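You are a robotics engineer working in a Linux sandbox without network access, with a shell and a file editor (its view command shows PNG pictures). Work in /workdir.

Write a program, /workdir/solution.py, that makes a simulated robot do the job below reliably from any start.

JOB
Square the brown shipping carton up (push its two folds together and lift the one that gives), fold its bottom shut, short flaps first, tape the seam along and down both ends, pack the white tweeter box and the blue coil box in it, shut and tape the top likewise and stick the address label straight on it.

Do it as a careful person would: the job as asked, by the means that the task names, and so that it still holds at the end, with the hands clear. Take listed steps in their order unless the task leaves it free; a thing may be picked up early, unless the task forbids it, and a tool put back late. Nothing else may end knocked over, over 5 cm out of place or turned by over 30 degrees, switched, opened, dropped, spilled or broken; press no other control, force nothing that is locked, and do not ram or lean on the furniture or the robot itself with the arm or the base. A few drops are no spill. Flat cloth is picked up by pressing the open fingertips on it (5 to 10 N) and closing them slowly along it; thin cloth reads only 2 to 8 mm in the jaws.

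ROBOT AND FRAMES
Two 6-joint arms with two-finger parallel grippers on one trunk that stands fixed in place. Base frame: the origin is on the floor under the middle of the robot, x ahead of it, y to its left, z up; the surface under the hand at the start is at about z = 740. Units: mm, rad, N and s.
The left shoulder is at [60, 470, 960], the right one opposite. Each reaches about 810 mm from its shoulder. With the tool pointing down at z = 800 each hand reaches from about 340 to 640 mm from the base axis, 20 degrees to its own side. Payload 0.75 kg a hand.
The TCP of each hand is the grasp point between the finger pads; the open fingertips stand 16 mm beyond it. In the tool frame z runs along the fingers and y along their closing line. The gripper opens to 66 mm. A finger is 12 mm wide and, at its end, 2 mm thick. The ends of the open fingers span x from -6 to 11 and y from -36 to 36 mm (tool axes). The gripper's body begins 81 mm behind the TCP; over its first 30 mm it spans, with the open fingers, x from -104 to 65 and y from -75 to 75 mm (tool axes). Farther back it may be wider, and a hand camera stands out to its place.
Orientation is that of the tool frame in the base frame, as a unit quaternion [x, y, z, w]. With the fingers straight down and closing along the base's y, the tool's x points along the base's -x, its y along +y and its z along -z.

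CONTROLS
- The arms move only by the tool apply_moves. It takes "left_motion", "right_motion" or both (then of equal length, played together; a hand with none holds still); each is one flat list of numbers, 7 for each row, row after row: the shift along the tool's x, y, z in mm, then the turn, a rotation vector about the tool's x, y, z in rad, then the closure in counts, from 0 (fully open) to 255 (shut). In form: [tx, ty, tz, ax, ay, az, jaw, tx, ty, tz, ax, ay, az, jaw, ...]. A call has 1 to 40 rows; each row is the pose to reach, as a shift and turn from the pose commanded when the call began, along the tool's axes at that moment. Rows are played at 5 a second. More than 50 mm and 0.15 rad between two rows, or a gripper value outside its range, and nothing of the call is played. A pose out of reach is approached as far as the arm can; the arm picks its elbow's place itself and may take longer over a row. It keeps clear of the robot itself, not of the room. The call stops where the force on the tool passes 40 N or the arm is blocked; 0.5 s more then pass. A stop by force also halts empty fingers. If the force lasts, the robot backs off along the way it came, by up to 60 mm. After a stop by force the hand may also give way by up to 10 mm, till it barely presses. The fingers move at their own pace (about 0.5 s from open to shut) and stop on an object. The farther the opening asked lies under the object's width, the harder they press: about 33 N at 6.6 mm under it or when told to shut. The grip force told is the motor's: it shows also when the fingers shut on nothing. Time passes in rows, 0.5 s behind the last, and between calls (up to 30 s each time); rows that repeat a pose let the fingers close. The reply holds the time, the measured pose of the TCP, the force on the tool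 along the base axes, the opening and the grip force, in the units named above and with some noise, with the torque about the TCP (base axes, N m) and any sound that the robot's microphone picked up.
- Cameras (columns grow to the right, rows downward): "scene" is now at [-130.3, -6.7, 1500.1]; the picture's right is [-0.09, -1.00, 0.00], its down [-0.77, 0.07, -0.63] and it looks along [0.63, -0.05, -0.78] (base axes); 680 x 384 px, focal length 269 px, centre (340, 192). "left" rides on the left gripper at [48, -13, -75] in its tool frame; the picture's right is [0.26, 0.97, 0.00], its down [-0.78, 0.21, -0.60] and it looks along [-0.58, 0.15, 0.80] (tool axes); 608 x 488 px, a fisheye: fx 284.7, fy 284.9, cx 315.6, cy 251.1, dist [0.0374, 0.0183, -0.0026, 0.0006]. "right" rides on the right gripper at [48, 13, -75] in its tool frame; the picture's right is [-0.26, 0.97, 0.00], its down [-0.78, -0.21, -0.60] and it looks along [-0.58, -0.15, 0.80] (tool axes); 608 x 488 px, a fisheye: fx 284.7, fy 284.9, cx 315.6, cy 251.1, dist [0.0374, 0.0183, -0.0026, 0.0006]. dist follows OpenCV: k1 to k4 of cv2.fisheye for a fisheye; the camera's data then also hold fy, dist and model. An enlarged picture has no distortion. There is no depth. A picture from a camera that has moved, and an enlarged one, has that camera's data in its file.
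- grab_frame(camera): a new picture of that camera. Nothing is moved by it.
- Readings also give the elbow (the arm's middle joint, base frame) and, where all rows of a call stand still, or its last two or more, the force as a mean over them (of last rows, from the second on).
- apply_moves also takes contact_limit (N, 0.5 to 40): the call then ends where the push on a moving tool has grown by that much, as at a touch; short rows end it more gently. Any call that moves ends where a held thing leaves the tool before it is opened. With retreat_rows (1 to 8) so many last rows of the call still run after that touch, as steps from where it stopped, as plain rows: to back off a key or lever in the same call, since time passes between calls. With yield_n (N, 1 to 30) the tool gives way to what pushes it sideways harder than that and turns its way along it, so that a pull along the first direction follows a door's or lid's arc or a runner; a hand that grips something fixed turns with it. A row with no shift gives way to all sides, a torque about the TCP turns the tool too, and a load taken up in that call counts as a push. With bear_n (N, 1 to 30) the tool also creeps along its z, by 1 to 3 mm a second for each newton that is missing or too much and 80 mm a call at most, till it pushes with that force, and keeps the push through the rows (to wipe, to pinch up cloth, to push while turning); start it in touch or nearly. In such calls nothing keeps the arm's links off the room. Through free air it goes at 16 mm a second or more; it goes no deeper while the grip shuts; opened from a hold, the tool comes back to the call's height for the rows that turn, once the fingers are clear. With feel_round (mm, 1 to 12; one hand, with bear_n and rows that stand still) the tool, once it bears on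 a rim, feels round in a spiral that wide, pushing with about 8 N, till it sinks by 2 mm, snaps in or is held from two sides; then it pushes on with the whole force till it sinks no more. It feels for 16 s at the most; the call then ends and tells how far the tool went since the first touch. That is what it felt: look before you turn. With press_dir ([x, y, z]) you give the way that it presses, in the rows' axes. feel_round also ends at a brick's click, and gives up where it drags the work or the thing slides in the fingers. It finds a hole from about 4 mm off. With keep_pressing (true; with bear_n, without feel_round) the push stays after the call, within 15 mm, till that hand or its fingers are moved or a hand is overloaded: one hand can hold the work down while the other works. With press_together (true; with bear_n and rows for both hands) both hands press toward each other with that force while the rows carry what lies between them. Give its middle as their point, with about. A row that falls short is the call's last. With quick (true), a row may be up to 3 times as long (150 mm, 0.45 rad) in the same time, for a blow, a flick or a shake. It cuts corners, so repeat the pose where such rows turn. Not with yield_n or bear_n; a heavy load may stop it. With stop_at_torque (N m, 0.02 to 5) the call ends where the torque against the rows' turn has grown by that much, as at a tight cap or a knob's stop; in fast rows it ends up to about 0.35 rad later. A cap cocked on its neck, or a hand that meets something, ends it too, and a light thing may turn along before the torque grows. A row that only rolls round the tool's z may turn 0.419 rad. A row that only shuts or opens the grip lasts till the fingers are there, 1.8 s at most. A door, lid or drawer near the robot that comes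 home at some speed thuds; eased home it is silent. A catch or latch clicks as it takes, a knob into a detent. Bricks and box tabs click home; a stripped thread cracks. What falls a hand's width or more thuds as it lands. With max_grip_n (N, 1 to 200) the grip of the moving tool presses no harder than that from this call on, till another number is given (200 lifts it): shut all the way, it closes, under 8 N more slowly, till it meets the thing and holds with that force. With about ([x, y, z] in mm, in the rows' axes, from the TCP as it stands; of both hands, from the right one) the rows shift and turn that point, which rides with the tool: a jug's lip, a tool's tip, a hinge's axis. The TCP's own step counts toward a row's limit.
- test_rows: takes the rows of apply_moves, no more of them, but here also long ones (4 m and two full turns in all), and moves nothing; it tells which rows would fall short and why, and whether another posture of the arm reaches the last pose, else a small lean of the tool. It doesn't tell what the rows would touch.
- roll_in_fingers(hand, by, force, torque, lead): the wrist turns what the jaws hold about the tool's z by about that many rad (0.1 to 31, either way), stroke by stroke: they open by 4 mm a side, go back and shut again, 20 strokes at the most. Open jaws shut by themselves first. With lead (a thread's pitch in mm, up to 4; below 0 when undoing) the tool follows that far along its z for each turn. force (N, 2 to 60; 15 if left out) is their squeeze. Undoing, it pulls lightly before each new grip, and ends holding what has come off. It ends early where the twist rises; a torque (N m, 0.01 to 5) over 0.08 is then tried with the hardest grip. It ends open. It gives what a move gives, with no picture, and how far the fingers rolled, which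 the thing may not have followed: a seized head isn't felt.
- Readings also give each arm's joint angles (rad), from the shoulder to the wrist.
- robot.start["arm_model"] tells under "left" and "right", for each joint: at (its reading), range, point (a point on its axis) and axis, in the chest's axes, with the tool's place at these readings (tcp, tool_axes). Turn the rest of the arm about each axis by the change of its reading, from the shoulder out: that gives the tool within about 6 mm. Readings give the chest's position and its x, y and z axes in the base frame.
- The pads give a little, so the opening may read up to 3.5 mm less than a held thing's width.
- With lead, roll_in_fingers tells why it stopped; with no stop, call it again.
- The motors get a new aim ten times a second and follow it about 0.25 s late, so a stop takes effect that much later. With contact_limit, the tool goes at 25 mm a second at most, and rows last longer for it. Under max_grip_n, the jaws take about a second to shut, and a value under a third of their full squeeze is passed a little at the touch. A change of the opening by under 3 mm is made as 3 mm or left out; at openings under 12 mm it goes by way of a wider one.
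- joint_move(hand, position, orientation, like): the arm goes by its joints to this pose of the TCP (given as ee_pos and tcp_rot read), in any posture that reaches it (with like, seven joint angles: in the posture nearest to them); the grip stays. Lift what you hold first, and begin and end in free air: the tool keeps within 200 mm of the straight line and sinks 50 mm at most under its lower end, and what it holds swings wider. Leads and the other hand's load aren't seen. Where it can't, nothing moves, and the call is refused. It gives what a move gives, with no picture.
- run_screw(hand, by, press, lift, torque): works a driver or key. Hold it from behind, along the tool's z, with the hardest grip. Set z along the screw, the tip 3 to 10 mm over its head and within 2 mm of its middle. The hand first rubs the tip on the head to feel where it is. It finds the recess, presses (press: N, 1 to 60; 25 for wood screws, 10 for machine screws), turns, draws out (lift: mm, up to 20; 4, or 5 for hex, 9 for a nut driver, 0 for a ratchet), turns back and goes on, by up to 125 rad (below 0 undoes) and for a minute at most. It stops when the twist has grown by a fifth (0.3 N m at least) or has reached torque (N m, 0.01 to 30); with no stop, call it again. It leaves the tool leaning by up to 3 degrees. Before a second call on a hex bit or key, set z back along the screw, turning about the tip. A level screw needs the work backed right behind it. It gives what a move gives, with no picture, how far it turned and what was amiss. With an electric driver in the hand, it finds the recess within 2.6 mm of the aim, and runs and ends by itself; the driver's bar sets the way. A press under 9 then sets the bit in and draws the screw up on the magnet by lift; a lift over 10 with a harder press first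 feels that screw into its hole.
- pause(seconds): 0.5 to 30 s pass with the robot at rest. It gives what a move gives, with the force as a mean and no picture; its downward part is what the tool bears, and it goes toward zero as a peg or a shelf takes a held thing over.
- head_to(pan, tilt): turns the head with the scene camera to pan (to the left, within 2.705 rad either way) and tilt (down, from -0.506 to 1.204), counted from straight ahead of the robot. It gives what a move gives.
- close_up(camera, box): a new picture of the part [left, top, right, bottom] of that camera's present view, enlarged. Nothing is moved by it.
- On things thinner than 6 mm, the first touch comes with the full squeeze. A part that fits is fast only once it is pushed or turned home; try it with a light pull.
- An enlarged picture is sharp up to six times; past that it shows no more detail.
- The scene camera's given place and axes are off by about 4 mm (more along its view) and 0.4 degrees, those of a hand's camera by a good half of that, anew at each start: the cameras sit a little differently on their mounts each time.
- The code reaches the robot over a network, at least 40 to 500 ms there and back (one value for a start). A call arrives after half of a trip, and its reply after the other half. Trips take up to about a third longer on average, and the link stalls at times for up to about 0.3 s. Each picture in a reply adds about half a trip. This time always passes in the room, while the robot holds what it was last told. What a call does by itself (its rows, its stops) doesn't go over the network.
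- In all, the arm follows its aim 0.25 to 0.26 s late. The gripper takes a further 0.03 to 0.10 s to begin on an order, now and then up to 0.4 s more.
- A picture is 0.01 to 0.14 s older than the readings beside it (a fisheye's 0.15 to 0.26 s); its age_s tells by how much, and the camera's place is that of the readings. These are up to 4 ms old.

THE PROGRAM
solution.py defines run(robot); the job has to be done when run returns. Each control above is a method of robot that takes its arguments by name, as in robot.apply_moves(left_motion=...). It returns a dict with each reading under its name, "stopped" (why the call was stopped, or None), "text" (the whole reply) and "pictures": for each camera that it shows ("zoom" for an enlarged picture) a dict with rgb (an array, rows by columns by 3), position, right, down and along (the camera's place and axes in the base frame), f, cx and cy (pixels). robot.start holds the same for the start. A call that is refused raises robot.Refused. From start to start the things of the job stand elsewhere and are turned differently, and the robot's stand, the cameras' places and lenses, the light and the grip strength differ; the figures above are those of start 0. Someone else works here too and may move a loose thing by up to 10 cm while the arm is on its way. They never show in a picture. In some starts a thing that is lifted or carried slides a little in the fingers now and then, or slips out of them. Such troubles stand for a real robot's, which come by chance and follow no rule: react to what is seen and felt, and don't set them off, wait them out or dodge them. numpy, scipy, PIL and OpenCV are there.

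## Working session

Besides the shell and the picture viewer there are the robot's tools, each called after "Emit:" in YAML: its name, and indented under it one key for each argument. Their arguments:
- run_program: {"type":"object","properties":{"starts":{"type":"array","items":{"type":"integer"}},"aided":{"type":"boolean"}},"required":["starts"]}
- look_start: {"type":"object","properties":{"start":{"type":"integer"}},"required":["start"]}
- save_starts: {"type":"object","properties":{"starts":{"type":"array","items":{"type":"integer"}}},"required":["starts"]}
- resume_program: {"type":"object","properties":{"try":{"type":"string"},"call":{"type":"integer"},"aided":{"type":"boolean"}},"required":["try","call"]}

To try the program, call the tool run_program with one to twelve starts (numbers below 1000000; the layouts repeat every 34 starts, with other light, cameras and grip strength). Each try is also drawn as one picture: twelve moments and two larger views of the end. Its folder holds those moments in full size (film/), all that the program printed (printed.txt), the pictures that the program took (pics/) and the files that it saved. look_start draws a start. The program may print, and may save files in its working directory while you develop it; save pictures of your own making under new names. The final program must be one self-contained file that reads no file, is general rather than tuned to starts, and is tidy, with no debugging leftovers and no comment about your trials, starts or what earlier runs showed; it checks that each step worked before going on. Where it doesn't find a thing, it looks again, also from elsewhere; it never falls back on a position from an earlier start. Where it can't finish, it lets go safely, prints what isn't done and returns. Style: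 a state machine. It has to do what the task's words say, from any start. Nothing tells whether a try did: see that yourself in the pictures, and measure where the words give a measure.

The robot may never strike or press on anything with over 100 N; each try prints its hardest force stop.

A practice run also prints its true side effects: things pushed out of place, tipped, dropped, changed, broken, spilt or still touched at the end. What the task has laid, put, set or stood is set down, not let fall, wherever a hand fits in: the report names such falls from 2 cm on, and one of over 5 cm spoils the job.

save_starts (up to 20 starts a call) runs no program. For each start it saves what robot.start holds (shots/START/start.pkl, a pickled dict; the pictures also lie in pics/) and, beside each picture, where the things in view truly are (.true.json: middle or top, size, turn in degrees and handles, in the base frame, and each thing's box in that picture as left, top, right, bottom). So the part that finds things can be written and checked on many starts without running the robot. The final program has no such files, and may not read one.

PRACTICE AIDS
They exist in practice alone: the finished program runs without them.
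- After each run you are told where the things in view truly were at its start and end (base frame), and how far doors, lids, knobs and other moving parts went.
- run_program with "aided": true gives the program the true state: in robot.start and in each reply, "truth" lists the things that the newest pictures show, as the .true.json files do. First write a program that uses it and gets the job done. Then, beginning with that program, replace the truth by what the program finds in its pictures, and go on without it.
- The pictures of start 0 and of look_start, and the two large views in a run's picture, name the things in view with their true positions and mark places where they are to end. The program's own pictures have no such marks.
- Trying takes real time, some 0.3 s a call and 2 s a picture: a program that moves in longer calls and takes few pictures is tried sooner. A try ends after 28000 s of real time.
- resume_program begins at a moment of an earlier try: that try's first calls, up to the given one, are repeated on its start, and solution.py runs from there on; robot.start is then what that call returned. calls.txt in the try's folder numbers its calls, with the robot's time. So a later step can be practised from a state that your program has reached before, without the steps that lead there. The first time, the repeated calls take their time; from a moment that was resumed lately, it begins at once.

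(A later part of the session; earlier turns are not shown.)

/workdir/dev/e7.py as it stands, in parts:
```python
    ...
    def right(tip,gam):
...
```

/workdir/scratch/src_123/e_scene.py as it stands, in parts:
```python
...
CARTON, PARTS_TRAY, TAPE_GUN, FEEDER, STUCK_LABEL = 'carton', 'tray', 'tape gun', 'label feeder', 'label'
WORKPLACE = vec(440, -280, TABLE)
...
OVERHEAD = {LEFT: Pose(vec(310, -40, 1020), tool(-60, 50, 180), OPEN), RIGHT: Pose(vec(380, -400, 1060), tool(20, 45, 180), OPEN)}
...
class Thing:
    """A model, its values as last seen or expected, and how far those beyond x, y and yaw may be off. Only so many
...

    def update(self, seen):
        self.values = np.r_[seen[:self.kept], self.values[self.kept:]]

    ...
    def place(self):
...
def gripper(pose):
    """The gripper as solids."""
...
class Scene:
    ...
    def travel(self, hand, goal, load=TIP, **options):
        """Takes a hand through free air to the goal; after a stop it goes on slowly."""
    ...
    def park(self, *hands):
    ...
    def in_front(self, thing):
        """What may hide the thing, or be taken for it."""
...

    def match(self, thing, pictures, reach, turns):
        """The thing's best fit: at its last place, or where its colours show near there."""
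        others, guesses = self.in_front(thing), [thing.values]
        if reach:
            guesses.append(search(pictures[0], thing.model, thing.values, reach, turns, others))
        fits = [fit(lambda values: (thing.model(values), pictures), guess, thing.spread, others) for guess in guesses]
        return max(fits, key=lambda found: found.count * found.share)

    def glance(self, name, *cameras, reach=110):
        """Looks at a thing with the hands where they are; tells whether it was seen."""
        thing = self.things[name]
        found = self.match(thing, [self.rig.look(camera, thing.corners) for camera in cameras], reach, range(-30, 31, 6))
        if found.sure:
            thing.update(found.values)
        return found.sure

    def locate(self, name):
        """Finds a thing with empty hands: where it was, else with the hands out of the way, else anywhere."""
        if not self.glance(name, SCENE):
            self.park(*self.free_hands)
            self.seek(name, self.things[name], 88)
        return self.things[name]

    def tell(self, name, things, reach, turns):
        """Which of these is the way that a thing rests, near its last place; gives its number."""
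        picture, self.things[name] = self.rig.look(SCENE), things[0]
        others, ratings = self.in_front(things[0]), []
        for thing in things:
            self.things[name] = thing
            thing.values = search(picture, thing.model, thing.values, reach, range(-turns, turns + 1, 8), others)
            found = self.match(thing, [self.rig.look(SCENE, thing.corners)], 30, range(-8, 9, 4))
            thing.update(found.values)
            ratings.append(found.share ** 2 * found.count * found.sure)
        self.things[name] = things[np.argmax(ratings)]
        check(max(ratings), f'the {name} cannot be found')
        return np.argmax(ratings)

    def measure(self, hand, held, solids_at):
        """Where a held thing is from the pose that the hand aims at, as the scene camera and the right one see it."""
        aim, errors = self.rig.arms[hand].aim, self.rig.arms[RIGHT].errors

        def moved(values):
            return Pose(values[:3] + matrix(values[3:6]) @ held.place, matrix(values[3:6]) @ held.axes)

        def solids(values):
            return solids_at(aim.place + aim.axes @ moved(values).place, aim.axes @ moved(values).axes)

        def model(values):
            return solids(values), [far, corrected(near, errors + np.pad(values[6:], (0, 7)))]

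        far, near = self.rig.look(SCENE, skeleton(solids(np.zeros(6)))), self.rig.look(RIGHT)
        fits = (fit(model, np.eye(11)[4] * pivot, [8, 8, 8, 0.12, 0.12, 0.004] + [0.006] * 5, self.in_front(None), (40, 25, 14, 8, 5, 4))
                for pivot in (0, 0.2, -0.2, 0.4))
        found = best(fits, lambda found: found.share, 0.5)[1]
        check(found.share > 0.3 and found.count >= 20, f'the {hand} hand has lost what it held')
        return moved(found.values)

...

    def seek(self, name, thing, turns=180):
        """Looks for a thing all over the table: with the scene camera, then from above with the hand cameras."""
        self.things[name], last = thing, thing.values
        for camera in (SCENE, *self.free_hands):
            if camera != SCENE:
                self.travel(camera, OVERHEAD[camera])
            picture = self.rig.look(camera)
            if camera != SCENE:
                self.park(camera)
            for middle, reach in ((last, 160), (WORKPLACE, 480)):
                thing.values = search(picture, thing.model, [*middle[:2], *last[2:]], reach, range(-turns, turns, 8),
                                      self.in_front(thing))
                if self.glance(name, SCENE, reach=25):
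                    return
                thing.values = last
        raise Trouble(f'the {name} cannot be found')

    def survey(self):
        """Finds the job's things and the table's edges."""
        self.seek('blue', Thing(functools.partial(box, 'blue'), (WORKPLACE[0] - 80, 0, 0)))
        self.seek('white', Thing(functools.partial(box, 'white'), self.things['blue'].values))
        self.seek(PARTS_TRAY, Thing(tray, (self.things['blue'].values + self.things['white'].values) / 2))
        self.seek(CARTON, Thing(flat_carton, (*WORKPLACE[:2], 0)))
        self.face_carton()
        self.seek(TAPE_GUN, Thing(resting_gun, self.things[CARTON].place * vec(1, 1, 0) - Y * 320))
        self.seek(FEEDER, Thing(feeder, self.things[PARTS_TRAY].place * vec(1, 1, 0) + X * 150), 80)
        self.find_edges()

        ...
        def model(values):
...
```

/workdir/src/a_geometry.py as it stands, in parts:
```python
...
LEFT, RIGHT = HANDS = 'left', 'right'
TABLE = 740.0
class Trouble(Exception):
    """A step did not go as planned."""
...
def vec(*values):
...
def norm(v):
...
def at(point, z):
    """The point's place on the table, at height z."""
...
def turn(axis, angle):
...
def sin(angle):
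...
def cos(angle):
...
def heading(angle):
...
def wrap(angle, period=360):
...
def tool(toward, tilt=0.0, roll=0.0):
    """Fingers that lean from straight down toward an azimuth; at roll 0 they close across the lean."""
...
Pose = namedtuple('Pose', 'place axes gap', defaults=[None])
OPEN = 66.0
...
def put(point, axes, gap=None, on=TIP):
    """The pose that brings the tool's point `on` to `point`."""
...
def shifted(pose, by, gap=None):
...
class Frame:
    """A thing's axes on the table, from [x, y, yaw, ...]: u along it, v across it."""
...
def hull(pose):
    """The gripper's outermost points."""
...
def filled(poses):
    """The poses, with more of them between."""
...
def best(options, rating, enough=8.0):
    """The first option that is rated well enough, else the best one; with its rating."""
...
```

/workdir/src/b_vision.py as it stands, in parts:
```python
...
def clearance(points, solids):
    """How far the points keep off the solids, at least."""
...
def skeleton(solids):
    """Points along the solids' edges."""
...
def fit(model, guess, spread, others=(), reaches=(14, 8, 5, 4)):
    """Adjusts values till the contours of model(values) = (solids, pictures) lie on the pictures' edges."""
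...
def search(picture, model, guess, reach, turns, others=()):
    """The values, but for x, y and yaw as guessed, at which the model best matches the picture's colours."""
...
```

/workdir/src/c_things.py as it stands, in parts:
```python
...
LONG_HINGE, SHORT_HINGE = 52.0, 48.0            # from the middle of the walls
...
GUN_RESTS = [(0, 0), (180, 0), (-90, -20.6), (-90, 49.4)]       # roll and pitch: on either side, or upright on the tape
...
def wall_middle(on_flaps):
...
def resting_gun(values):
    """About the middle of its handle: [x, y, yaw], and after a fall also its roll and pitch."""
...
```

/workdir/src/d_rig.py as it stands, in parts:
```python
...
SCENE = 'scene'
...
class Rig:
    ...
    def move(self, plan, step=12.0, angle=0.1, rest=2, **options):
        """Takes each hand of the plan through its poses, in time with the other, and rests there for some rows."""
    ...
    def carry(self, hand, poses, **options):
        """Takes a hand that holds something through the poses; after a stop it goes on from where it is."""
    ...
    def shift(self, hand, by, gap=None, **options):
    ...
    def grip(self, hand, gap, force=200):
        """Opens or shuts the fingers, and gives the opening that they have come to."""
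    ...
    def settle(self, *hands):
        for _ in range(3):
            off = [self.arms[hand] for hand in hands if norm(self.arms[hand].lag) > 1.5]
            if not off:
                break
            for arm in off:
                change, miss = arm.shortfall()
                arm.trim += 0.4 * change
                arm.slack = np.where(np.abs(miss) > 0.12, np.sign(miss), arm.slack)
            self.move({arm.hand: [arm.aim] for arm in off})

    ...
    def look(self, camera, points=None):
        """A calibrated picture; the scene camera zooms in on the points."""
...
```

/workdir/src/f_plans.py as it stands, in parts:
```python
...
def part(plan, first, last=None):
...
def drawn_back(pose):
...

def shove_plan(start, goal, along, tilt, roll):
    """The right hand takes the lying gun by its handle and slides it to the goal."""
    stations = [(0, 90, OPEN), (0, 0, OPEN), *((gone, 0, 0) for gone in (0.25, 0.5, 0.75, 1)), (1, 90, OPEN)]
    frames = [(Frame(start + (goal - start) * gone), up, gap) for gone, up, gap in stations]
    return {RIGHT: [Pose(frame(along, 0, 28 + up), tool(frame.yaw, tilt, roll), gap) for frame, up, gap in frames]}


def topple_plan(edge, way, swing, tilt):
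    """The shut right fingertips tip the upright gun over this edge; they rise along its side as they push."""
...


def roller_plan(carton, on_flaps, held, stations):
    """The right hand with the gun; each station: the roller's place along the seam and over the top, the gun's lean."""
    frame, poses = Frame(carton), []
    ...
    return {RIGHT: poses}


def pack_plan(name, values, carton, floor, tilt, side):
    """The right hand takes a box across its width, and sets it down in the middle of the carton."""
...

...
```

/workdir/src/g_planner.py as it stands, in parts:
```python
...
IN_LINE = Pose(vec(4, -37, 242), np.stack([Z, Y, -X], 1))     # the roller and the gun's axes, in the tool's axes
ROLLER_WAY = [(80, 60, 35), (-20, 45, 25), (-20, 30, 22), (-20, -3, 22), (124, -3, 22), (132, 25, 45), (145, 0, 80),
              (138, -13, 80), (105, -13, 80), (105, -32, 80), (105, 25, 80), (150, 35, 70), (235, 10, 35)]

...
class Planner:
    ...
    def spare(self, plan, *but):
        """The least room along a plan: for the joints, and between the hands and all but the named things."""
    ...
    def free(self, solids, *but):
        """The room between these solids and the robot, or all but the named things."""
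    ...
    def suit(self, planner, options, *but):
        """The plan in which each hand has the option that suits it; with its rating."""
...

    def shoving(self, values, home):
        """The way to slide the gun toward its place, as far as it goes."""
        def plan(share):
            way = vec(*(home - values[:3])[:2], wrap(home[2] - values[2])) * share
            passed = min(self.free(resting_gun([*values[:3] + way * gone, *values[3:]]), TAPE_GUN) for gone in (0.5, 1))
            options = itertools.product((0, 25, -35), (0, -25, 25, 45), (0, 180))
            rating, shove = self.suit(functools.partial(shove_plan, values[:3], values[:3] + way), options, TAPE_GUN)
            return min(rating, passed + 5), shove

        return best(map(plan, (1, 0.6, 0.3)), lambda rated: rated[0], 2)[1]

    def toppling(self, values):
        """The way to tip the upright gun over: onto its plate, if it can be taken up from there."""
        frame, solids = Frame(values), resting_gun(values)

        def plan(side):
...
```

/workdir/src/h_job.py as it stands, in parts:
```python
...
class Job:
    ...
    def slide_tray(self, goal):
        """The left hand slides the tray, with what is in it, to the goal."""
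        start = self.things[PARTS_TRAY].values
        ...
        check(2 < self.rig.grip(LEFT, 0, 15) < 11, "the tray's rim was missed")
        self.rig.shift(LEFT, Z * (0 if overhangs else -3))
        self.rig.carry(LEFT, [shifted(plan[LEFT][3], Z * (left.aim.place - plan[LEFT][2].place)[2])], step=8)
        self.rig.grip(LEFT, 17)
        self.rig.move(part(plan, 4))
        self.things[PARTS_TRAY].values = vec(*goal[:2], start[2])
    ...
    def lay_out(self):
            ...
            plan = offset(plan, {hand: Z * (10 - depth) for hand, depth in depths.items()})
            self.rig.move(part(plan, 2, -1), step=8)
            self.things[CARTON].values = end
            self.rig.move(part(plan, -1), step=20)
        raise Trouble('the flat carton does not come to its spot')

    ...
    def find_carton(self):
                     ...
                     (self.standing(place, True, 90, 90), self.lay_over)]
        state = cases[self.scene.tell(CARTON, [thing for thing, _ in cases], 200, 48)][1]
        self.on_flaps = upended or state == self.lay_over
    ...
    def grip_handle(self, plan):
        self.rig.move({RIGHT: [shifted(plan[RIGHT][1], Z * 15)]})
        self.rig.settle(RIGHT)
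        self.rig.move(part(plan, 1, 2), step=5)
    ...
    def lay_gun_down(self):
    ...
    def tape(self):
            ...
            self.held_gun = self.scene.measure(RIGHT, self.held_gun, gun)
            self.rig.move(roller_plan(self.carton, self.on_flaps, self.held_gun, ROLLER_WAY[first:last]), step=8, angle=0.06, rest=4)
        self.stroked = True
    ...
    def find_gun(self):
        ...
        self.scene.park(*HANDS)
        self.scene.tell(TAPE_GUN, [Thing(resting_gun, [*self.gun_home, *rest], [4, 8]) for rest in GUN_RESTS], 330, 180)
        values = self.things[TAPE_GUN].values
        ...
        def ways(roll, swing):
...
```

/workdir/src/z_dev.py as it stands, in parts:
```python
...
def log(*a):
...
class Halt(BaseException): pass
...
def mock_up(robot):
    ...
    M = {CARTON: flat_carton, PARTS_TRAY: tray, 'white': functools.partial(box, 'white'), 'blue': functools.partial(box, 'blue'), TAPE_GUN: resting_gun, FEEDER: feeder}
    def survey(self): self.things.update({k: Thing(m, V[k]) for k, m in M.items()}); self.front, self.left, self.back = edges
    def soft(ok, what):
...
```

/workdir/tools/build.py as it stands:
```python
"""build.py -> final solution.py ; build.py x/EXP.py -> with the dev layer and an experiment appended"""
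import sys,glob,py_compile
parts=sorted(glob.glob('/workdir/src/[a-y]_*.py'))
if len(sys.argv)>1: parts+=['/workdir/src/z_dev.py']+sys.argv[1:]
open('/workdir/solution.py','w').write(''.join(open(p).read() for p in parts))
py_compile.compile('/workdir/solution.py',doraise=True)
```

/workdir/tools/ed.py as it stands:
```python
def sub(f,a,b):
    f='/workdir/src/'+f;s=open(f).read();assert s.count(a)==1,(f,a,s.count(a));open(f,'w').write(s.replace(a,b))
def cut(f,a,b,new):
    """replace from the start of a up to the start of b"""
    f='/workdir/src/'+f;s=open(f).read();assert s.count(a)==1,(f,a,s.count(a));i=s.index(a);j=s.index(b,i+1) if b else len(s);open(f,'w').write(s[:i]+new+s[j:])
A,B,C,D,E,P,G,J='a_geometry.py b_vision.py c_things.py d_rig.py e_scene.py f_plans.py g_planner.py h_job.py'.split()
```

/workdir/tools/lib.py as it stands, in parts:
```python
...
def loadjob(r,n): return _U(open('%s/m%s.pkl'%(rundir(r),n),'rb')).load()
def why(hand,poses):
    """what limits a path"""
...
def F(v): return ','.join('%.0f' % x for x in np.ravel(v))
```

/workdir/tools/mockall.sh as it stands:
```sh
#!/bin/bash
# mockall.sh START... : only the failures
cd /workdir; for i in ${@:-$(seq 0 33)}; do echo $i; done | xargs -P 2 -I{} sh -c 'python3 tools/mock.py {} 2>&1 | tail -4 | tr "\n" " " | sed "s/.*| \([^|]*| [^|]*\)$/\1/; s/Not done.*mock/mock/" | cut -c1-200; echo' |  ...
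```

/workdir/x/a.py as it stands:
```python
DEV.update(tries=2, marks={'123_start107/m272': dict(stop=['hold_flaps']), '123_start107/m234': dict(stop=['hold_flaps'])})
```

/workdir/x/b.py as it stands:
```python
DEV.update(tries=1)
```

```bash
cd /workdir/tools; python3 - <<'E'
from lib import *
import glob,re
job=loadjob('127_start166',293)
def held_of(p):
    a=np.degrees(np.arctan2(-p[1],p[2]))-np.degrees(np.arctan2(37,242)); b=np.degrees(np.arctan2(p[0]-4,p[2]))
    R=turn(X,a)@turn(Y,b); return Pose(vec(*p),R@IN_LINE.axes)
h=held_of((-23,-62,244))
for st in ROLLER_WAY+[(105,25,72),(105,25,65),(105,10,75),(150,35,60)]:
    p=roller_plan(job.carton,True,h,[st])[RIGHT][0]; print(st,why(RIGHT,[p,p]),end=' | ')
print()
for f in sorted(glob.glob('/workdir/runs/12[67]_start*/log.txt')):
    L=[l for l in open(f) if l.startswith('  gun ') and ('lean 7' in l or 'lean 8' in l)]
    print(f[14:26],' '.join(re.search(r'in (\S+)',l)[1] for l in L[1::2]))
E
```

```text
(80, 60, 35)  12 q5hi@0 | (-20, 45, 25)  22 q5hi@0 | (-20, 30, 22)  22 q5hi@0 | (-20, -3, 22)  29 q5hi@0 | (124, -3, 22)  18 q5hi@0 | (132, 25, 45)   8 q5hi@0 | (145, 0, 80)   2 q5hi@0 | (138, -13, 80)   4 q5hi@0 | (105, -13, 80)   7 q5hi@0 | (105, -32, 80)   9 q5hi@0 | (105, 25, 80)   3 q5hi@0 | (150, 35, 70)  -1 q5hi@0 | (235, 10, 35)   2 q5hi@0 | (105, 25, 72)   5 q5hi@0 | (105, 25, 65)   6 q5hi@0 | (105, 10, 75)   6 q5hi@0 | (150, 35, 60)   1 q5hi@0 | 
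126_start103 -21,-45,248 -27,-42,246 -31,-38,251 -15,-42,247
126_start108 -23,-37,246 -19,-34,248 -28,-42,249 -24,-40,248
126_start114 -30,-38,248 -27,-35,249 -30,-36,249 -21,-33,254
126_start126 -33,-40,246 -41,-43,242 -38,-38,246 -29,-35,247
126_start127 -33,-41,245 -28,-40,247 -39,-40,246 -28,-38,248
126_start133 -29,-38,247 -33,-39,245 -31,-35,247 -8,-38,247
126_start135 -33,-43,245 -28,-41,247 -27,-36,247 -28,-37,250
126_start138 -37,-43,245 -24,-37,248 -34,-43,251 -23,-44,251
126_start141 -31,-40,248 -25,-37,249 -22,-39,248 -34,-45,250
126_start147 -26,-40,252 -36,-45,248 -32,-41,250 -22,-44,251
126_start154 -44,-38,247 -32,-36,249 -25,-35,248 -32,-40,246
126_start155 
127_start107 -22,-43,246 -18,-44,255 -24,-33,252 -17,-35,253
127_start155 -24,-40,243 -27,-39,244 -30,-40,246 -27,-39,245
127_start156 -28,-40,249 -26,-41,242 -30,-37,247 -25,-37,246
127_start157 -39,-40,248 -38,-43,250 -16,-38,254 -37,-34,249
127_start159 -30,-38,245 -32,-35,244 -28,-36,250 -29,-35,247
127_start162 
127_start165 18,-40,253
127_start166 -23,-62,244
127_start168 -39,-41,246 -36,-38,250 -31,-35,249 -32,-39,248
127_start170 -24,-37,246 -17,-38,244 -9,-35,252 -17,-34,245
127_start173 -40,-38,248 -17,-33,250 -36,-37,246 -17,-55,249
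127_start179 -1,-37,256 -23,-43,252 -9,-36,255 -22,-37,253
```

```bash
cd /workdir/tools; python3 - <<'E'
from ed import *
cut(E, '''    def locate(self, name):''', '''    def measure(self, hand, held, solids_at):''', '''    def locate(self, name):
        """Finds a thing with empty hands: where it was, else with the hands out of the way, else anywhere."""
        if not self.glance(name, SCENE):
            self.park(*self.free_hands)
            self.seek(name, self.things[name], turns=88)
        return self.things[name]

    def overview(self, camera):
        """A picture of the whole table; a hand goes overhead for it, and back."""
        if camera == SCENE:
            return self.rig.look(SCENE)
        self.travel(camera, OVERHEAD[camera], rest=6)
        picture = self.rig.look(camera)
        self.park(camera)
        return picture

    def sight(self, name, thing, picture, reach, turns):
        """Searches an overview for the thing and rates the find: by a close look, else by the hand camera's picture."""
        self.things[name] = thing
        thing.values = search(picture, thing.model, thing.values, reach, range(-turns, turns + 1, 8), self.in_front(thing))
        found = self.match(thing, [self.rig.look(SCENE, thing.corners)], 25)
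        if not found.sure and picture['camera'] != SCENE:
            found = self.match(thing, [picture], 25)
        thing.update(found.values)
        return found.share ** 2 * found.count * found.sure

    def seek(self, name, *ways, reach=160, turns=180):
        """Looks for a thing that rests in one of these ways, and gives the number of that way. It looks near the last
        place, then all over the table; with the scene camera, then from above with the hand cameras."""
        hands = sorted(self.free_hands, key=lambda hand: norm(OVERHEAD[hand].place - ways[0].place))
        for picture in map(self.overview, (SCENE, *hands)):
            for middle, radius in ((ways[0].place, reach), (WORKPLACE, 480)):
                finds = [way.at(middle) for way in ways]
                ratings = [self.sight(name, thing, picture, radius, turns) for thing in finds]
                self.things[name] = finds[np.argmax(ratings)] if max(ratings) else ways[0]
                if max(ratings):
                    return np.argmax(ratings)
        raise Trouble(f'the {name} cannot be found')

''')
cut(E, '''    def seek(self, name, thing, turns=180):''', '''    def survey(self):''', '')
sub(E, "* vec(1, 1, 0) + X * 150), 80)", "* vec(1, 1, 0) + X * 150), turns=80)")
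sub(E, "def match(self, thing, pictures, reach, turns):", "def match(self, thing, pictures, reach):")
cut(E, '''        others, guesses = self.in_front(thing), [thing.values]''', '''        return max(fits, key''', '''        others = self.in_front(thing)
        guesses = thing.values, search(pictures[0], thing.model, thing.values, reach, range(-30, 31, 6), others)
        fits = [fit(lambda values: (thing.model(values), pictures), guess, thing.spread, others) for guess in guesses]
''')
sub(E, "for camera in cameras], reach, range(-30, 31, 6))", "for camera in cameras], reach)")
sub(E, '''    def update(self, seen):''', '''    def at(self, place):
        return Thing(self.model, [*place[:2], *self.values[2:]], self.spread[3:], self.kept)

    def update(self, seen):''')
sub(J, "self.scene.tell(CARTON, [thing for thing, _ in cases], 200, 48)", "self.scene.seek(CARTON, *(thing for thing, _ in cases), reach=200, turns=48)")
sub(J, "self.scene.tell(TAPE_GUN, [Thing(resting_gun, [*self.gun_home, *rest], [4, 8]) for rest in GUN_RESTS], 330, 180)",
       "self.scene.seek(TAPE_GUN, *(Thing(resting_gun, [*self.gun_home, *rest], [4, 8]) for rest in GUN_RESTS), reach=330)")
sub(J, '''        for _ in range(3):
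            with contextlib.suppress(Trouble):
                if right.holds and self.held_gun:
                    self.rig.move({RIGHT: [drawn_back(right.pose)]})
                    self.lay_gun_down()''', '''        for attempt in range(5):
            with contextlib.suppress(Trouble):
                if right.holds and self.held_gun and attempt < 3:
                    self.rig.move({RIGHT: [right.pose._replace(gap=0) if attempt else drawn_back(right.pose)]})
                    self.lay_gun_down()''')
cut(P, "def roller_plan(", "def pack_plan(", '''def roller_plan(carton, on_flaps, held, stations, easings=(0,)):
    """The right hand with the gun; each station: the roller's place along the seam and over the top, the gun's lean.
    The lean is eased where the wrist has no room for it."""
    frame, top = Frame(carton), wall_middle(on_flaps) - TABLE + LONG_HINGE + 1.5

    def pose(along, up, lean):
        x = -Z * cos(lean) - frame.u * sin(lean)
        return put(frame(along, 0, top + up), np.stack([x, np.cross(frame.v, x), frame.v], 1) @ held.axes.T, 0, held.place)

    return {RIGHT: [best((pose(along, up, lean - less) for less in easings), functools.partial(room, RIGHT), 2.5)[1]
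                    for along, up, lean in stations]}


''')
sub(G, "(150, 35, 70), (235, 10, 35)]", "(150, 25, 62), (235, 10, 35)]")
sub(J, '''            self.rig.move(roller_plan(self.carton, self.on_flaps, self.held_gun, ROLLER_WAY[first:last]), step=8, angle=0.06, rest=4)''',
'''            plan = roller_plan(self.carton, self.on_flaps, self.held_gun, ROLLER_WAY[first:last], range(0, 13, 3))
            self.rig.move(plan, step=8, angle=0.06, rest=4)''')
E
grep -n "\.tell\|\.match(\|glance(.*reach=0" ../src/*.py | cut -c1-140; python3 - <<'E'
from lib import *
job=loadjob('127_start165',429); pl=job.planner; sc=job.scene; home=job.gun_home
for v in (vec(202,-515,53,180,0),vec(230,-562,-78,0,0),vec(215,-450,0,0,0),vec(190,-600,20,180,0),vec(230,-420,-60,180,0),vec(200,-470,80,0,0)):
    sc.things[TAPE_GUN]=Thing(resting_gun,v,[4,8]); out=[]
    for nm,way in (('home',vec(*(home-v[:3])[:2],wrap(home[2]-v[2]))*0.3),('out',vec(60,-20,0))):
      R=[]
      for along,tilt,roll in itertools.product((0,25,45,-35),(0,-25,25,45,-40),(0,180)):
        p=shove_plan(v[:3],v[:3]+way,along,tilt,roll); R.append((pl.spare(p,TAPE_GUN),along,tilt,roll,why(RIGHT,p[RIGHT])))
      R.sort(reverse=True); out.append('%s %.0f %s'%(nm,R[0][0],R[0][1:]))
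    print(F(v),out)
E
```

```text
../src/e_scene.py:151:        found = self.match(thing, [self.rig.look(camera, thing.corners) for camera in cameras], reach)
../src/e_scene.py:176:        found = self.match(thing, [self.rig.look(SCENE, thing.corners)], 25)
../src/e_scene.py:178:            found = self.match(thing, [picture], 25)
202,-515,53,180,0 ["home 1 (45, -40, 0, '  1 plat@0')", "out 1 (45, -40, 0, '  1 plat@0')"]
230,-562,-78,0,0 ["home -1 (45, -40, 0, ' -1 plat@0')", "out -1 (45, -40, 0, ' -1 plat@0')"]
215,-450,0,0,0 ["home 21 (45, -40, 0, ' 21 plat@0')", "out 21 (45, -40, 0, ' 21 plat@0')"]
190,-600,20,180,0 ["home 8 (45, -40, 0, '  8 plat@0')", "out 8 (45, -40, 0, '  8 plat@0')"]
230,-420,-60,180,0 ["home 5 (45, -40, 0, '  5 plat@0')", "out 5 (45, -40, 0, '  5 plat@0')"]
200,-470,80,0,0 ["home -8 (45, -25, 0, ' -8 plat@0')", "out -8 (45, -25, 0, ' -8 plat@0')"]
```

```bash
cd /workdir/tools; python3 - <<'E'
from lib import *
job=loadjob('127_start165',429); pl=job.planner; sc=job.scene; home=job.gun_home
for v in (vec(202,-515,53,180,0),vec(202,-515,53,0,0),vec(230,-562,-78,0,0),vec(215,-450,0,0,0),vec(190,-600,20,180,0),vec(230,-420,-60,180,0)):
    sc.things[TAPE_GUN]=Thing(resting_gun,v,[4,8]); out=[]
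    tape,handle,plate,*_=resting_gun(v)
    way=vec(*(home-v[:3])[:2],wrap(home[2]-v[2]))*0.3
    R=[]
    for along,tilt,roll,lean,gap in itertools.product((0,15,30,45),(0,-15,-25,-40),(0,180),(0,15,-15),(66,44)):
        p=shove_plan(v[:3],v[:3]+way,along,tilt,roll)
        p={RIGHT:[Pose(q.place,turn(heading(v[2]),lean)@q.axes,gap if q.gap else 0) for q in p[RIGHT]]}
        own=min(clearance(skeleton([tape,plate]),gripper(p[RIGHT][1])),clearance(hull(p[RIGHT][1]),[tape,plate]))
        R.append((min(pl.spare(p,TAPE_GUN),own),along,tilt,roll,lean,gap,round(own),why(RIGHT,p[RIGHT])))
    R.sort(reverse=True)
    print(F(v),'%.0f'%R[0][0],R[0][1:],'| no lean', ['%.0f %s'%(r[0],r[1:]) for r in R if r[4]==0][0])
E
```

```text
202,-515,53,180,0 -1 (30, -25, 0, 15, 66, -1, ' -0 plat@0') | no lean -3 (45, 0, 0, 0, 44, -3, ' -2 plat@0')
202,-515,53,0,0 5 (45, -25, 0, 15, 44, 5, '  5 plat@0') | no lean 0 (45, -15, 0, 0, 44, 5, '  0 plat@0')
230,-562,-78,0,0 5 (30, 0, 0, -15, 44, 12, '  5 plat@0') | no lean 1 (45, 0, 180, 0, 44, 9, '  1 plat@0')
215,-450,0,0,0 11 (45, -15, 0, 15, 66, 11, ' 11 plat@0') | no lean 6 (30, -15, 0, 0, 66, 9, '  6 plat@0')
190,-600,20,180,0 2 (30, -15, 0, 15, 66, 3, '  2 plat@0') | no lean 1 (30, -15, 0, 0, 44, 1, '  2 plat@0')
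230,-420,-60,180,0 6 (30, 0, 0, -15, 44, 10, '  6 plat@0') | no lean 2 (15, -15, 0, 0, 44, 2, '  2 plat@0')
```

```bash
cd /workdir/tools; python3 - <<'E'
from ed import *
cut(P, "def shove_plan(", "def topple_plan(", '''def shove_plan(start, goal, lean, along, tilt, roll):
    """The right hand takes the lying gun by its handle and slides it to the goal."""
    stations = [(0, 90, 46), (0, 0, 46), *((gone, 0, 0) for gone in (0.25, 0.5, 0.75, 1)), (1, 0, 46), (1, 90, 46)]
    frames = [(Frame(start + (goal - start) * gone), up, gap) for gone, up, gap in stations]
    return {RIGHT: [Pose(frame(along, 0, 28 + up), turn(frame.u, lean) @ tool(frame.yaw, tilt, roll), gap)
                    for frame, up, gap in frames]}


''')
cut(G, "    def shoving(self, values, home):", "    def toppling(", '''    def shoving(self, values, home):
        """The way to slide the gun toward its place, as far as it goes."""
        start, (tape, _, plate, *_) = values[:3], resting_gun(values)
        grips = [grip for grip in itertools.product((0, 15, -15), (0, 30, 45, -35), (0, -15, -25, 25, 45), (0, 180))
                 if clearance(skeleton([tape, plate]), gripper(shove_plan(start, start, *grip)[RIGHT][1])) > -3]

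        def plan(share):
            way = vec(*(home - start)[:2], wrap(home[2] - start[2])) * share
            passed = min(self.free(resting_gun([*start + way * gone, *values[3:]]), TAPE_GUN) for gone in (0.5, 1))
            rating, shove = self.suit(functools.partial(shove_plan, start, start + way), grips, TAPE_GUN)
            return min(rating, passed + 5), shove

        return best(map(plan, (1, 0.6, 0.3)), lambda rated: rated[0], 2)[1]

''')
sub(J, '''        self.rig.move(part(plan, 2, -1), step=8)
        self.rig.grip(RIGHT, OPEN)
        self.rig.move(part(plan, -1))
        return self.find_gun''', '''        self.rig.move(part(plan, 2, -1), step=8, rest=7)
        self.rig.move(part(plan, -1))
        return self.find_gun''')
E
python3 ../scratch/land.py; cd ..; python3 tools/build.py x/b.py; tools/mockall.sh 27 5 19 2 2>&1 | tail -12; grep -n "rim was missed" -B14 runs/127_start170/log.txt | head -0; awk '/^STATE make_room/{n++} n==1' runs/127_start170/log.txt | cut -c1-120; grep -n "40 N" -B6 -A4 runs/127_start170/log.txt | cut -c1-150
```

```text
Counter({'fetch': 44, 'shove': 6}) 11.855265855789185
ok5(371) ok27(370) ok19(390) ok2(375) 
STATE make_room 61 t=0
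  see 62 tray 377,-34,-92 0.63/47 
  see 63 white 375,-79,-94 0.95/40 
  see 64 blue 378,11,90 1.00/41 
  see 65 tray 377,-34,-92 0.81/57 
  m 66 l 379,53,834 lag -1,-4,4 g17 F-11,11,2
  see 68 tray 374,-34,-92 0.90/88 
  m 69 l 378,53,768 lag 0,-4,3 g17 F3,-2,5
  m 70 l 377,54,766 lag -1,-3,1 g17 F2,-2,4
  m 71 l 376,56,764 lag -2,-0,-1 g17 F3,-3,5
  m 72 l 379,55,766 lag 1,-2,1 g17 F-11,13,2
  m 73 l 380,52,757 lag 2,-4,5 g17 F1,-0,6
  adv 77 8 l 380,52,756 lag 2,-4,12 F-7,8,16
  m 78 l 379,55,758 lag 1,-2,1 g17 F6,-7,-9
  m 79 l 379,55,760 lag 1,-2,3 g0 F4,-5,-8
  m 80 l 379,55,760 lag -0,-0,1 g12 F1,-2,-7
  m 81 l 377,66,817 lag -2,1,-1 g12 F8,-8,-7
369-  m 569 l 342,116,764 lag -0,-1,-1 g17 F3,-3,5
370-  m 570 l 341,119,750 lag -2,1,-2 g17 F-1,2,6
371-  adv 575 10 l 342,118,744 lag -1,1,2 F-6,8,12
372-  m 576 l 341,118,744 lag -2,-0,-1 g17 F8,-9,-7
373-  m 577 l 341,118,746 lag -2,0,0 g6 F7,-9,1
374-  m 578 l 342,117,746 lag -0,-1,4 g6 F1,-1,6
375:  ! 579 stopped in row 13 (left hand): the force on the tool passed its limit at 40 N (the readings are from after the
376-  m 579 l 343,194,745 lag 0,0,0 g4 F-5,11,4
377-  m 580 l 342,195,745 lag -1,-7,2 g4 F-7,3,9
378-  m 581 l 341,195,745 lag -1,-7,3 g17 F1,-0,2
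379-  m 582 l 339,198,823 lag -4,-5,-7 g17 F-1,1,-11
```

```bash
cd /workdir/tools; python3 - <<'E'
from ed import *
cut(J, '''        self.rig.shift(LEFT, Z * (0 if overhangs else -3))''', '''        self.rig.grip(LEFT, 17)
        self.rig.move(part(plan, 4))''', '''        path = filled([left.aim, shifted(plan[LEFT][3], Z * (left.aim.place - plan[LEFT][2].place)[2])])
        self.rig.carry(LEFT, [shifted(pose, Z * (-3 if pose.place[1] < self.scene.left - 40 else 1)) for pose in path], step=8)
''')
sub(J, '''        """The left hand slides the tray, with what is in it, to the goal."""''', '''        """The left hand slides the tray, with what is in it, to the goal; it presses down, but not near the table's edge."""''')
E
cd ..; echo "DEV.update(resume='127_start165/m422', stop=['lay_over'], tries=4)" > x/a.py; python3 tools/build.py x/a.py
```

```text
(no output)
```

Emit:
resume_program:
  try: "127_start165"
  call: 422
  aided: true

```text
start 165: the program ran to its end; ended at 1515 s after 184 calls; force stops 3, the hardest at 56 N; side effects: ship tray was pushed out of place; picture: runs/128_start165/film.png
truly, at the start (base frame, mm): brown shipping carton middle [458.0, -292.0, 742.0], turned -96.0 degrees; white tweeter box middle [371.0, -20.0, 769.0], turned -93.0 degrees; brown shipping carton inside top [414.0, -288.0, 818.0], turned -96.0 degrees; blue coil box middle [370.0, -110.0, 765.0], turned -89.0 degrees; address label middle [510.0, 5.0, 815.0], turned -82.0 degrees; orange parts tray middle [370.0, -65.0, 746.0], turned -91.0 degrees; label feeder middle [536.0, 8.0, 777.0], turned -82.0 degrees; brown shipping carton back bottom flap middle [356.0, -433.0, 751.0], turned to 0.0 degrees (shut 90.0, open 0.0); brown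 shipping carton left bottom flap middle [377.0, -249.0, 748.0], turned to 0.0 degrees (shut 90.0, open 0.0); brown shipping carton front bottom flap middle [370.0, -284.0, 742.0], turned to 0.0 degrees (shut 90.0, open 0.0); brown shipping carton back wall middle [444.0, -441.0, 751.0], turned to 178.0 degrees (shut 90.0, open 0.0); brown shipping carton left wall middle [462.0, -257.0, 748.0], turned to 2.0 degrees (shut 90.0, open 0.0); brown shipping carton back top flap middle [533.0, -450.0, 751.0], turned to 0.0 degrees (shut 90.0, open 0.0); brown shipping carton left top flap middle [546.0, -265.0, 748.0], turned to 0.0 degrees (shut 90.0, open 0.0); brown shipping carton front top flap middle [547.0, -301.0, 742.0], turned to 0.0 degrees (shut 90.0, open 0.0); red grille cloth middle [736.0, 57.0, 761.0], its own corners [[753.0, 146.0, 741.0], [817.0, 49.0, 741.0], [637.0, 3.0, 741.0], [668.0, 51.0, 777.0]], 23% lying open
truly, at the end (base frame, mm): brown shipping carton middle [437.0, -173.0, 866.0], turned 79.0 degrees; white tweeter box middle [369.0, 138.0, 769.0], turned -92.0 degrees; brown shipping carton inside top [362.0, -158.0, 911.0], turned 79.0 degrees; blue coil box middle [367.0, 51.0, 765.0], turned -89.0 degrees; address label middle [510.0, 5.0, 815.0], turned -82.0 degrees; brown shipping carton right bottom flap middle [376.0, -88.0, 913.0], turned to 90.3 degrees (shut 90.0, open 0.0); brown shipping carton front bottom flap middle [399.0, -166.0, 917.0], turned to 90.2 degrees (shut 90.0, open 0.0); brown shipping carton back bottom flap middle [323.0, -154.0, 917.0], turned to 90.3 degrees (shut 90.0, open 0.0); brown shipping carton right wall middle [383.0, -50.0, 866.0], turned to 91.1 degrees (shut 90.0, open 0.0); brown shipping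 carton left bottom flap middle [346.0, -232.0, 913.0], turned to 90.5 degrees (shut 90.0, open 0.0); brown shipping carton left wall middle [339.0, -269.0, 866.0], turned to 91.1 degrees (shut 90.0, open 0.0); brown shipping carton back wall middle [286.0, -146.0, 866.0], turned to 88.9 degrees (shut 90.0, open 0.0); brown shipping carton right top flap middle [383.0, -50.0, 782.0], turned to 0.0 degrees (shut 90.0, open 0.0); brown shipping carton left top flap middle [339.0, -269.0, 782.0], turned to 0.1 degrees (shut 90.0, open 0.0); brown shipping carton front top flap middle [436.0, -173.0, 778.0], turned to 0.7 degrees (shut 90.0, open 0.0); brown shipping carton back top flap middle [286.0, -146.0, 778.0], turned to 1.1 degrees (shut 90.0, open 0.0)
truly, parts that move: brown shipping carton back bottom flap turns from 90 (shut) to 0 (open) degrees: 0 at the start, -30.8 to 90.4 on the way, 90.3 at the end; brown shipping carton left bottom flap turns from 90 (shut) to 0 (open) degrees: 0 at the start, 0 to 158.4 on the way, 90.5 at the end; brown shipping carton front bottom flap turns from 90 (shut) to 0 (open) degrees: 0 at the start, 0 to 90.3 on the way, 90.2 at the end; brown shipping carton back wall turns from 90 (shut) to 0 (open) degrees: 178 at the start, 45 to 178 on the way, 88.9 at the end; brown shipping carton left wall turns from 90 (shut) to 0 (open) degrees: 2 at the start, 2 to 135 on the way, 91.1 at the end; brown shipping carton back top flap turns from 90 (shut) to 0 (open) degrees: 0 at the start, -0.8 to 2.9 on the way, 1.1 at the end; brown shipping carton left top flap turns from 90 (shut) to 0 (open) degrees: 0 at the start, 0 to 0.1 on the way, 0.1 at the end; brown shipping carton front top flap turns from 90 (shut) to 0 (open) degrees: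 0 at the start, -1.1 to 4.6 on the way, 0.7 at the end
find_gun 422 | fetch_gun 441 | shove_gun 441 | shove_gun: stopped in row 8 (right hand): the force on the tool passed its limit at 56 N (the readings are from after the stop); the commanded pose is now the measured one
find_gun 459 | fetch_gun 478 | shove_gun 478 | shove_gun: stopped in row 8 (right hand): the force on the tool passed its limit at 40 N (the readings are from after the stop); the commanded pose is now the measured one
find_gun 488 | fetch_gun 495 | shove_gun 495 | shove_gun: stopped in row 8 (right hand): the force on the tool passed its limit at 53 N (the readings are from after the stop); the commanded pose is now the measured one
find_gun 507 | fetch_gun 514 | shove_gun 514 | find_gun 528 | fetch_gun 534 | find_gun 550 | hold_flaps 556 | take_gun 571 | tape 581 | check_tape 603 | lay_over 606 | calls 606
```

```bash
cd /workdir; awk '/^STATE hold_flaps/{exit} {print}' runs/128_start165/log.txt | grep -v "0.00/0" | cut -c1-130; grep -n "shove_gun" -A14 runs/126_start133/log.txt | sed -n 1,16p | cut -c1-130
```

```text
STATE find_gun 422 t=1063
  m 423 l 239,231,1015 lag -0,1,-9 g66 F7,-10,2
  m 424 r 298,-740,1049 lag -2,-0,5 g0 F-7,8,-4
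  see 430 tape g 309,-70,62,0,-2 0.24/9 
  see 432 tape g 661,74,-157,-90,-20 0.23/9 
  see 433 tape g 611,131,-37,-90,50 0.16/9 
  m 435 r 391,-395,1049 lag 0,1,0 g66 F9,1,4
  m 437 r 302,-738,1045 lag 2,3,1 g66 F-6,10,-8
  see 438 tape g 194,-495,21,-0,-1 0.30/13 
  see 438 tape g 207,-516,32,0,-0 0.25/13 
  see 439 tape g 210,-514,54,178,-9 0.87/20 
  see 440 tape g 194,-500,41,-90,-22 0.30/13 
  see 440 tape g 204,-518,31,-90,-19 0.20/11 
  see 441 tape g 243,-373,-37,-89,50 0.36/25 
STATE fetch_gun 441 t=0
STATE shove_gun 441 t=0
  see 442 tape g 202,-505,47,179,-1 0.83/19 
  see 444 tape g 202,-504,47,180,-1 0.76/19 
  m 447 r 393,-397,1049 lag 2,-1,0 g66 F9,-2,4
  m 449 r 302,-740,1044 lag 2,0,0 g66 F-7,10,-8
  see 450 tape g 202,-504,47,180,-0 0.74/20 
  m 451 r 232,-469,845 lag 2,-1,2 g46 F9,-3,-3
  see 453 tape g 208,-513,53,178,-7 0.81/34 
  m 454 r 232,-475,844 lag 0,-0,2 g46 F-9,1,-1
  see 456 tape g 208,-512,53,179,-7 0.90/44 
  ! 457 stopped in row 8 (right hand): the force on the tool passed its limit at 56 N (the readings are from after the
  m 457 r 238,-477,787 lag 0,0,0 g45 F-4,-1,7
  m 458 r 238,-477,788 lag 0,-0,1 g56 F-3,1,15
  m 459 r 245,-482,846 lag -1,1,1 g57 F0,2,-10
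STATE find_gun 459 t=1153
  m 460 l 240,230,1021 lag -0,-0,-3 g66 F-5,5,-6
  m 461 r 299,-740,1045 lag -1,0,1 g57 F-8,9,-7
  see 463 tape g 232,-479,-134,0,-6 0.31/8 
  see 465 tape g 226,-472,104,-90,-24 0.24/7 
  see 467 tape g 210,-496,-128,0,1 0.50/9 
  see 468 tape g 650,85,-142,180,1 0.29/9 
  see 469 tape g 658,89,-154,-90,-20 0.25/9 
  m 472 r 390,-397,1047 lag -0,-1,-2 g66 F9,-2,4
  m 474 r 301,-740,1042 lag 1,0,-2 g66 F-7,10,-7
  see 475 tape g 202,-498,25,-0,-1 0.29/12 
  see 475 tape g 215,-517,35,0,1 0.29/16 
  see 476 tape g 206,-503,49,179,0 0.79/19 
  see 476 tape g 213,-515,56,181,-3 0.97/36 
  see 477 tape g 200,-500,44,-90,-20 0.27/11 
  see 477 tape g 219,-522,38,-90,-21 0.27/16 
  see 478 tape g 240,-371,-44,-88,51 0.28/11 
  see 478 tape g 247,-390,-38,-90,49 0.18/6 
STATE fetch_gun 478 t=0
STATE shove_gun 478 t=0
  see 479 tape g 208,-504,50,179,-1 0.78/21 
  m 480 r 235,-467,842 lag 1,0,-0 g46 F11,-4,-2
  see 482 tape g 214,-512,55,178,-7 0.79/38 
  m 483 r 237,-472,843 lag 0,0,1 g46 F-8,3,-1
  see 485 tape g 214,-511,55,178,-7 0.88/45 
  ! 486 stopped in row 8 (right hand): the force on the tool passed its limit at 40 N (the readings are from after the
  m 486 r 241,-474,788 lag 0,0,0 g46 F-2,-1,1
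  m 487 r 241,-473,789 lag -0,1,1 g57 F-4,2,4
  m 488 r 245,-481,847 lag -4,-1,0 g58 F0,1,-10
STATE find_gun 488 t=1215
  m 489 l 242,229,1019 lag 1,-2,-5 g66 F0,-4,2
  m 490 r 300,-741,1044 lag -0,-1,-0 g58 F-7,10,-7
  see 492 tape g 218,-489,-127,0,1 0.41/9 
  see 493 tape g 212,-506,52,179,-2 0.83/20 
STATE fetch_gun 495 t=0
STATE shove_gun 495 t=0
  see 496 tape g 211,-504,51,179,-1 0.83/19 
  see 498 tape g 211,-505,52,178,-1 0.83/20 
  m 499 r 236,-468,842 lag 0,-1,-1 g46 F10,-3,-3
  see 501 tape g 218,-511,56,178,-7 0.84/42 
  m 502 r 239,-473,844 lag -1,-1,1 g46 F-9,2,-0
  see 504 tape g 218,-512,56,177,-7 0.87/45 
  ! 505 stopped in row 8 (right hand): the force on the tool passed its limit at 53 N (the readings are from after the
  m 505 r 243,-472,788 lag 0,0,0 g44 F-4,0,7
  m 506 r 244,-472,789 lag 1,0,1 g55 F-4,-1,12
  m 507 r 250,-478,845 lag -1,0,-1 g56 F-0,2,-9
STATE find_gun 507 t=1252
  m 508 l 242,228,1021 lag 2,-2,-3 g66 F-2,0,-6
  m 509 r 297,-739,1042 lag -3,1,-2 g56 F-6,7,-6
  see 511 tape g 223,-502,-129,0,-5 0.42/11 
  see 512 tape g 214,-504,52,179,1 0.85/22 
  see 513 tape g 230,-491,101,-90,-22 0.19/6 
STATE fetch_gun 514 t=0
STATE shove_gun 514 t=0
  see 515 tape g 213,-504,52,178,1 0.88/21 
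  m 516 r 239,-466,842 lag 1,-0,-0 g46 F6,-3,-3
  see 518 tape g 223,-514,59,177,-7 0.81/42 
  m 519 r 236,-492,844 lag 2,-2,1 g46 F-10,-0,-1
  see 521 tape g 223,-514,59,177,-7 0.82/50 
  m 522 r 236,-492,769 lag 3,-2,1 g46 F3,-1,9
  m 523 r 235,-491,768 lag 2,-1,0 g46 F4,-2,8
  m 524 r 233,-489,768 lag -1,0,-0 g46 F-0,-3,5
  m 525 r 231,-490,752 lag -2,-0,-1 g46 F-1,-1,7
  m 526 r 232,-489,753 lag -1,1,0 g24 F0,1,14
  m 527 r 397,-664,752 lag 3,3,-1 g46 F-11,8,4
  m 528 r 396,-666,842 lag 2,2,-1 g46 F-1,1,-8
STATE find_gun 528 t=1304
  m 529 r 299,-737,1046 lag -1,3,2 g46 F4,-3,-3
  see 531 tape g 382,-656,-3,-0,-2 0.37/23 
  see 532 tape g 384,-660,-5,176,-4 0.78/40 
  see 533 tape g 379,-659,11,-90,-25 0.32/22 
  see 534 tape g 275,-529,-105,-86,52 0.42/25 
STATE fetch_gun 534 t=0
  see 535 tape g 384,-660,-4,176,-4 0.80/39 
  m 537 r 384,-661,842 lag 0,-1,-0 g66 F1,-2,5
  see 539 tape g 383,-658,-4,181,-4 0.75/53 
  m 540 r 384,-659,768 lag 1,-1,1 g66 F3,-2,6
  m 541 r 384,-659,768 lag 1,-1,1 g66 F3,-3,5
  m 542 r 383,-658,752 lag -0,0,-0 g66 F-0,-0,5
  m 543 r 384,-657,751 lag 0,1,-1 g22 F5,-3,6
  m 545 r 432,-559,1109 lag 0,-1,-6 g22 F4,-3,-9
  m 546 r 432,-562,1112 lag -0,-1,-2 g22 F1,-1,-2
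  m 548 r 368,-673,760 lag 0,-4,8 g22 F-15,7,24
  m 549 r 369,-674,760 lag 1,-4,8 g66 F2,-2,0
  m 550 r 367,-669,841 lag -1,-0,-1 g66 F-2,0,-8
STATE find_gun 550 t=1372
  m 551 r 300,-739,1045 lag 0,1,1 g66 F0,1,-8
  see 553 tape g 361,-673,-6,-0,-0 0.77/43 
  see 554 tape g 363,-674,15,179,1 0.31/17 
  see 555 tape g 351,-672,13,-91,-23 0.40/29 
  see 556 tape g 405,-548,-64,-91,51 0.16/10 
249:STATE shove_gun 378 t=0
250-  see 379 tape g 235,-589,139,183,0 0.96/23 
251-  m 380 r 229,-583,849 lag 3,-1,2 g66 F3,-2,5
252-  see 382 tape g 235,-591,140,180,0 0.92/35 
253-  ! 383 stopped in row 9 (right hand): the force on the tool passed its limit at 40 N (the readings are from after the
254-  m 383 r 236,-588,783 lag 0,0,0 g66 F-5,5,6
255-  m 384 r 235,-589,782 lag -0,-1,-0 g66 F-2,1,1
256-  m 385 r 256,-606,830 lag -0,-1,-2 g66 F0,2,-8
257-STATE find_gun 385 t=939
258-  m 386 l 241,230,1021 lag 1,-1,-3 g66 F2,-3,4
259-  m 387 r 299,-739,1043 lag -1,1,-1 g66 F1,1,-8
260-  see 389 tape g 234,-588,-39,-3,1 0.74/42 
261-  see 390 tape g 239,-592,142,183,1 0.96/22 
262-  see 391 tape g 361,-660,128,-90,-20 0.19/10 
263-  see 392 tape g 278,-546,-41,-90,49 0.18/12 
--
```

```bash
cd /workdir/tools; python3 - <<'E'
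from ed import *
sub(G, "*grip)[RIGHT][1])) > -3]", "*grip)[RIGHT][1])) > 3]")
sub(G, "itertools.product((0, 15, -15), (0, 30, 45, -35), (0, -15, -25, 25, 45), (0, 180))", "itertools.product((0, 20, -20), (0, 20, 35, -35), (0, -15, -25, 25, 45), (0, 180))")
sub(G, "            return min(rating, passed + 5), shove", "            return min(rating + 1.5, passed + 5), shove")
sub(J, "        self.rig.move({RIGHT: [shifted(plan[RIGHT][1], Z * 15)]})\n", "        self.rig.move({RIGHT: [shifted(plan[RIGHT][1], Z * 15)]}, step=7)\n")
E
python3 - <<'E'
from lib import *
job=loadjob('127_start165',429); pl=job.planner; sc=job.scene; home=job.gun_home
for v in (vec(202,-515,53,180,0),vec(208,-513,53,180,0),vec(202,-515,53,0,0),vec(230,-562,-78,0,0),vec(215,-450,0,0,0),vec(190,-600,20,180,0),vec(230,-420,-60,180,0)):
    sc.things[TAPE_GUN]=Thing(resting_gun,v,[4,8]); r,p=pl.shoving(v,home); q=p[RIGHT][1]
    print(F(v),'%.1f'%r,'along %.0f'%((q.place-at(v,0))@heading(v[2])),'z',q.axes[:,2],why(RIGHT,p[RIGHT]))
E
python3 ../scratch/land.py; cd ..; awk '/^STATE take_label2/{p=1} /^STATE press_label2/{exit} p' runs/127_start173/log.txt | cut -c1-140 | head -24
```

```text
202,-515,53,180,0 -1.5 along 20 z [-0.3  0.2 -0.9]  -3 plat@0
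208,-513,53,180,0 0.5 along 20 z [-0.3  0.2 -0.9]  -1 plat@0
202,-515,53,0,0 5.0 along 35 z [-0.5 -0.2 -0.9]   3 plat@0
230,-562,-78,0,0 7.6 along 35 z [-0.3 -0.1 -0.9]   6 plat@0
215,-450,0,0,0 11.5 along 20 z [-0.4  0.3 -0.9]  10 plat@0
190,-600,20,180,0 1.4 along 35 z [ 0.  0. -1.]  -0 plat@0
230,-420,-60,180,0 9.6 along 20 z [-0.4  0.1 -0.9]   8 plat@0
202,-515,53,180,0 fetch -11 shove -2  -3 plat@0
Counter({'fetch': 44, 'shove': 5, 'none': 1}) 11.313232898712158
STATE take_label2 820 t=0
  m 821 l 240,229,1024 lag -0,-0,0 g61 F7,-10,2
  m 822 r 298,-738,1045 lag -2,2,1 g66 F-8,10,-7
  see 823 label  469,87,0 1.00/46 
  see 824 carton 353,-182,-94 1.00/109 lt=90 lw=90 C 434,-187,792 y-94 t90
  see 825 label  469,87,0 1.00/46 
  m 827 l 406,86,905 lag -0,0,0 g29 F-5,11,2
  see 829 label  470,86,0 0.90/54 
  m 830 l 403,87,827 lag 1,1,0 g29 F-2,4,4
  m 831 l 428,86,815 lag 1,0,-0 g29 F-6,9,5
  m 832 l 431,85,826 lag 4,-1,11 g0 F-9,14,13
  m 833 l 396,87,952 lag -0,1,-3 g0 F2,-2,-7
STATE lay_label2 833 t=1774
STATE find_label2 833 t=1774
  m 835 l 239,230,1023 lag -1,0,-1 g0 F6,-8,1
  see 836 label  470,86,0 0.00/0 
  see 837 carton 353,-182,-94 1.00/115 lt=90 lw=90 C 434,-187,792 y-94 t90
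  see 838 label 331,-181,-94 0.00/0 
STATE lay_label2 838 t=0
  m 839 l 334,-164,945 lag 1,1,-1 g0 F-11,18,-2
  m 840 r 318,-396,918 lag 0,-1,-1 g66 F12,2,-0
  see 842 carton 353,-182,-93 0.95/234 bt=90 bw=90 ft=90 lt=90 lw=90 rt=90 rw=90 C 434,-187,792 y-94 t90
  m 843 l 333,-165,946 lag 0,1,-1 g0 F-13,19,-2
  label 845 0.67/51 in -6,7,54 at 337,-190,916 lean 40 side -1 az -3.0 T [339.0, -191.0, 913.0] 177.0 52
```

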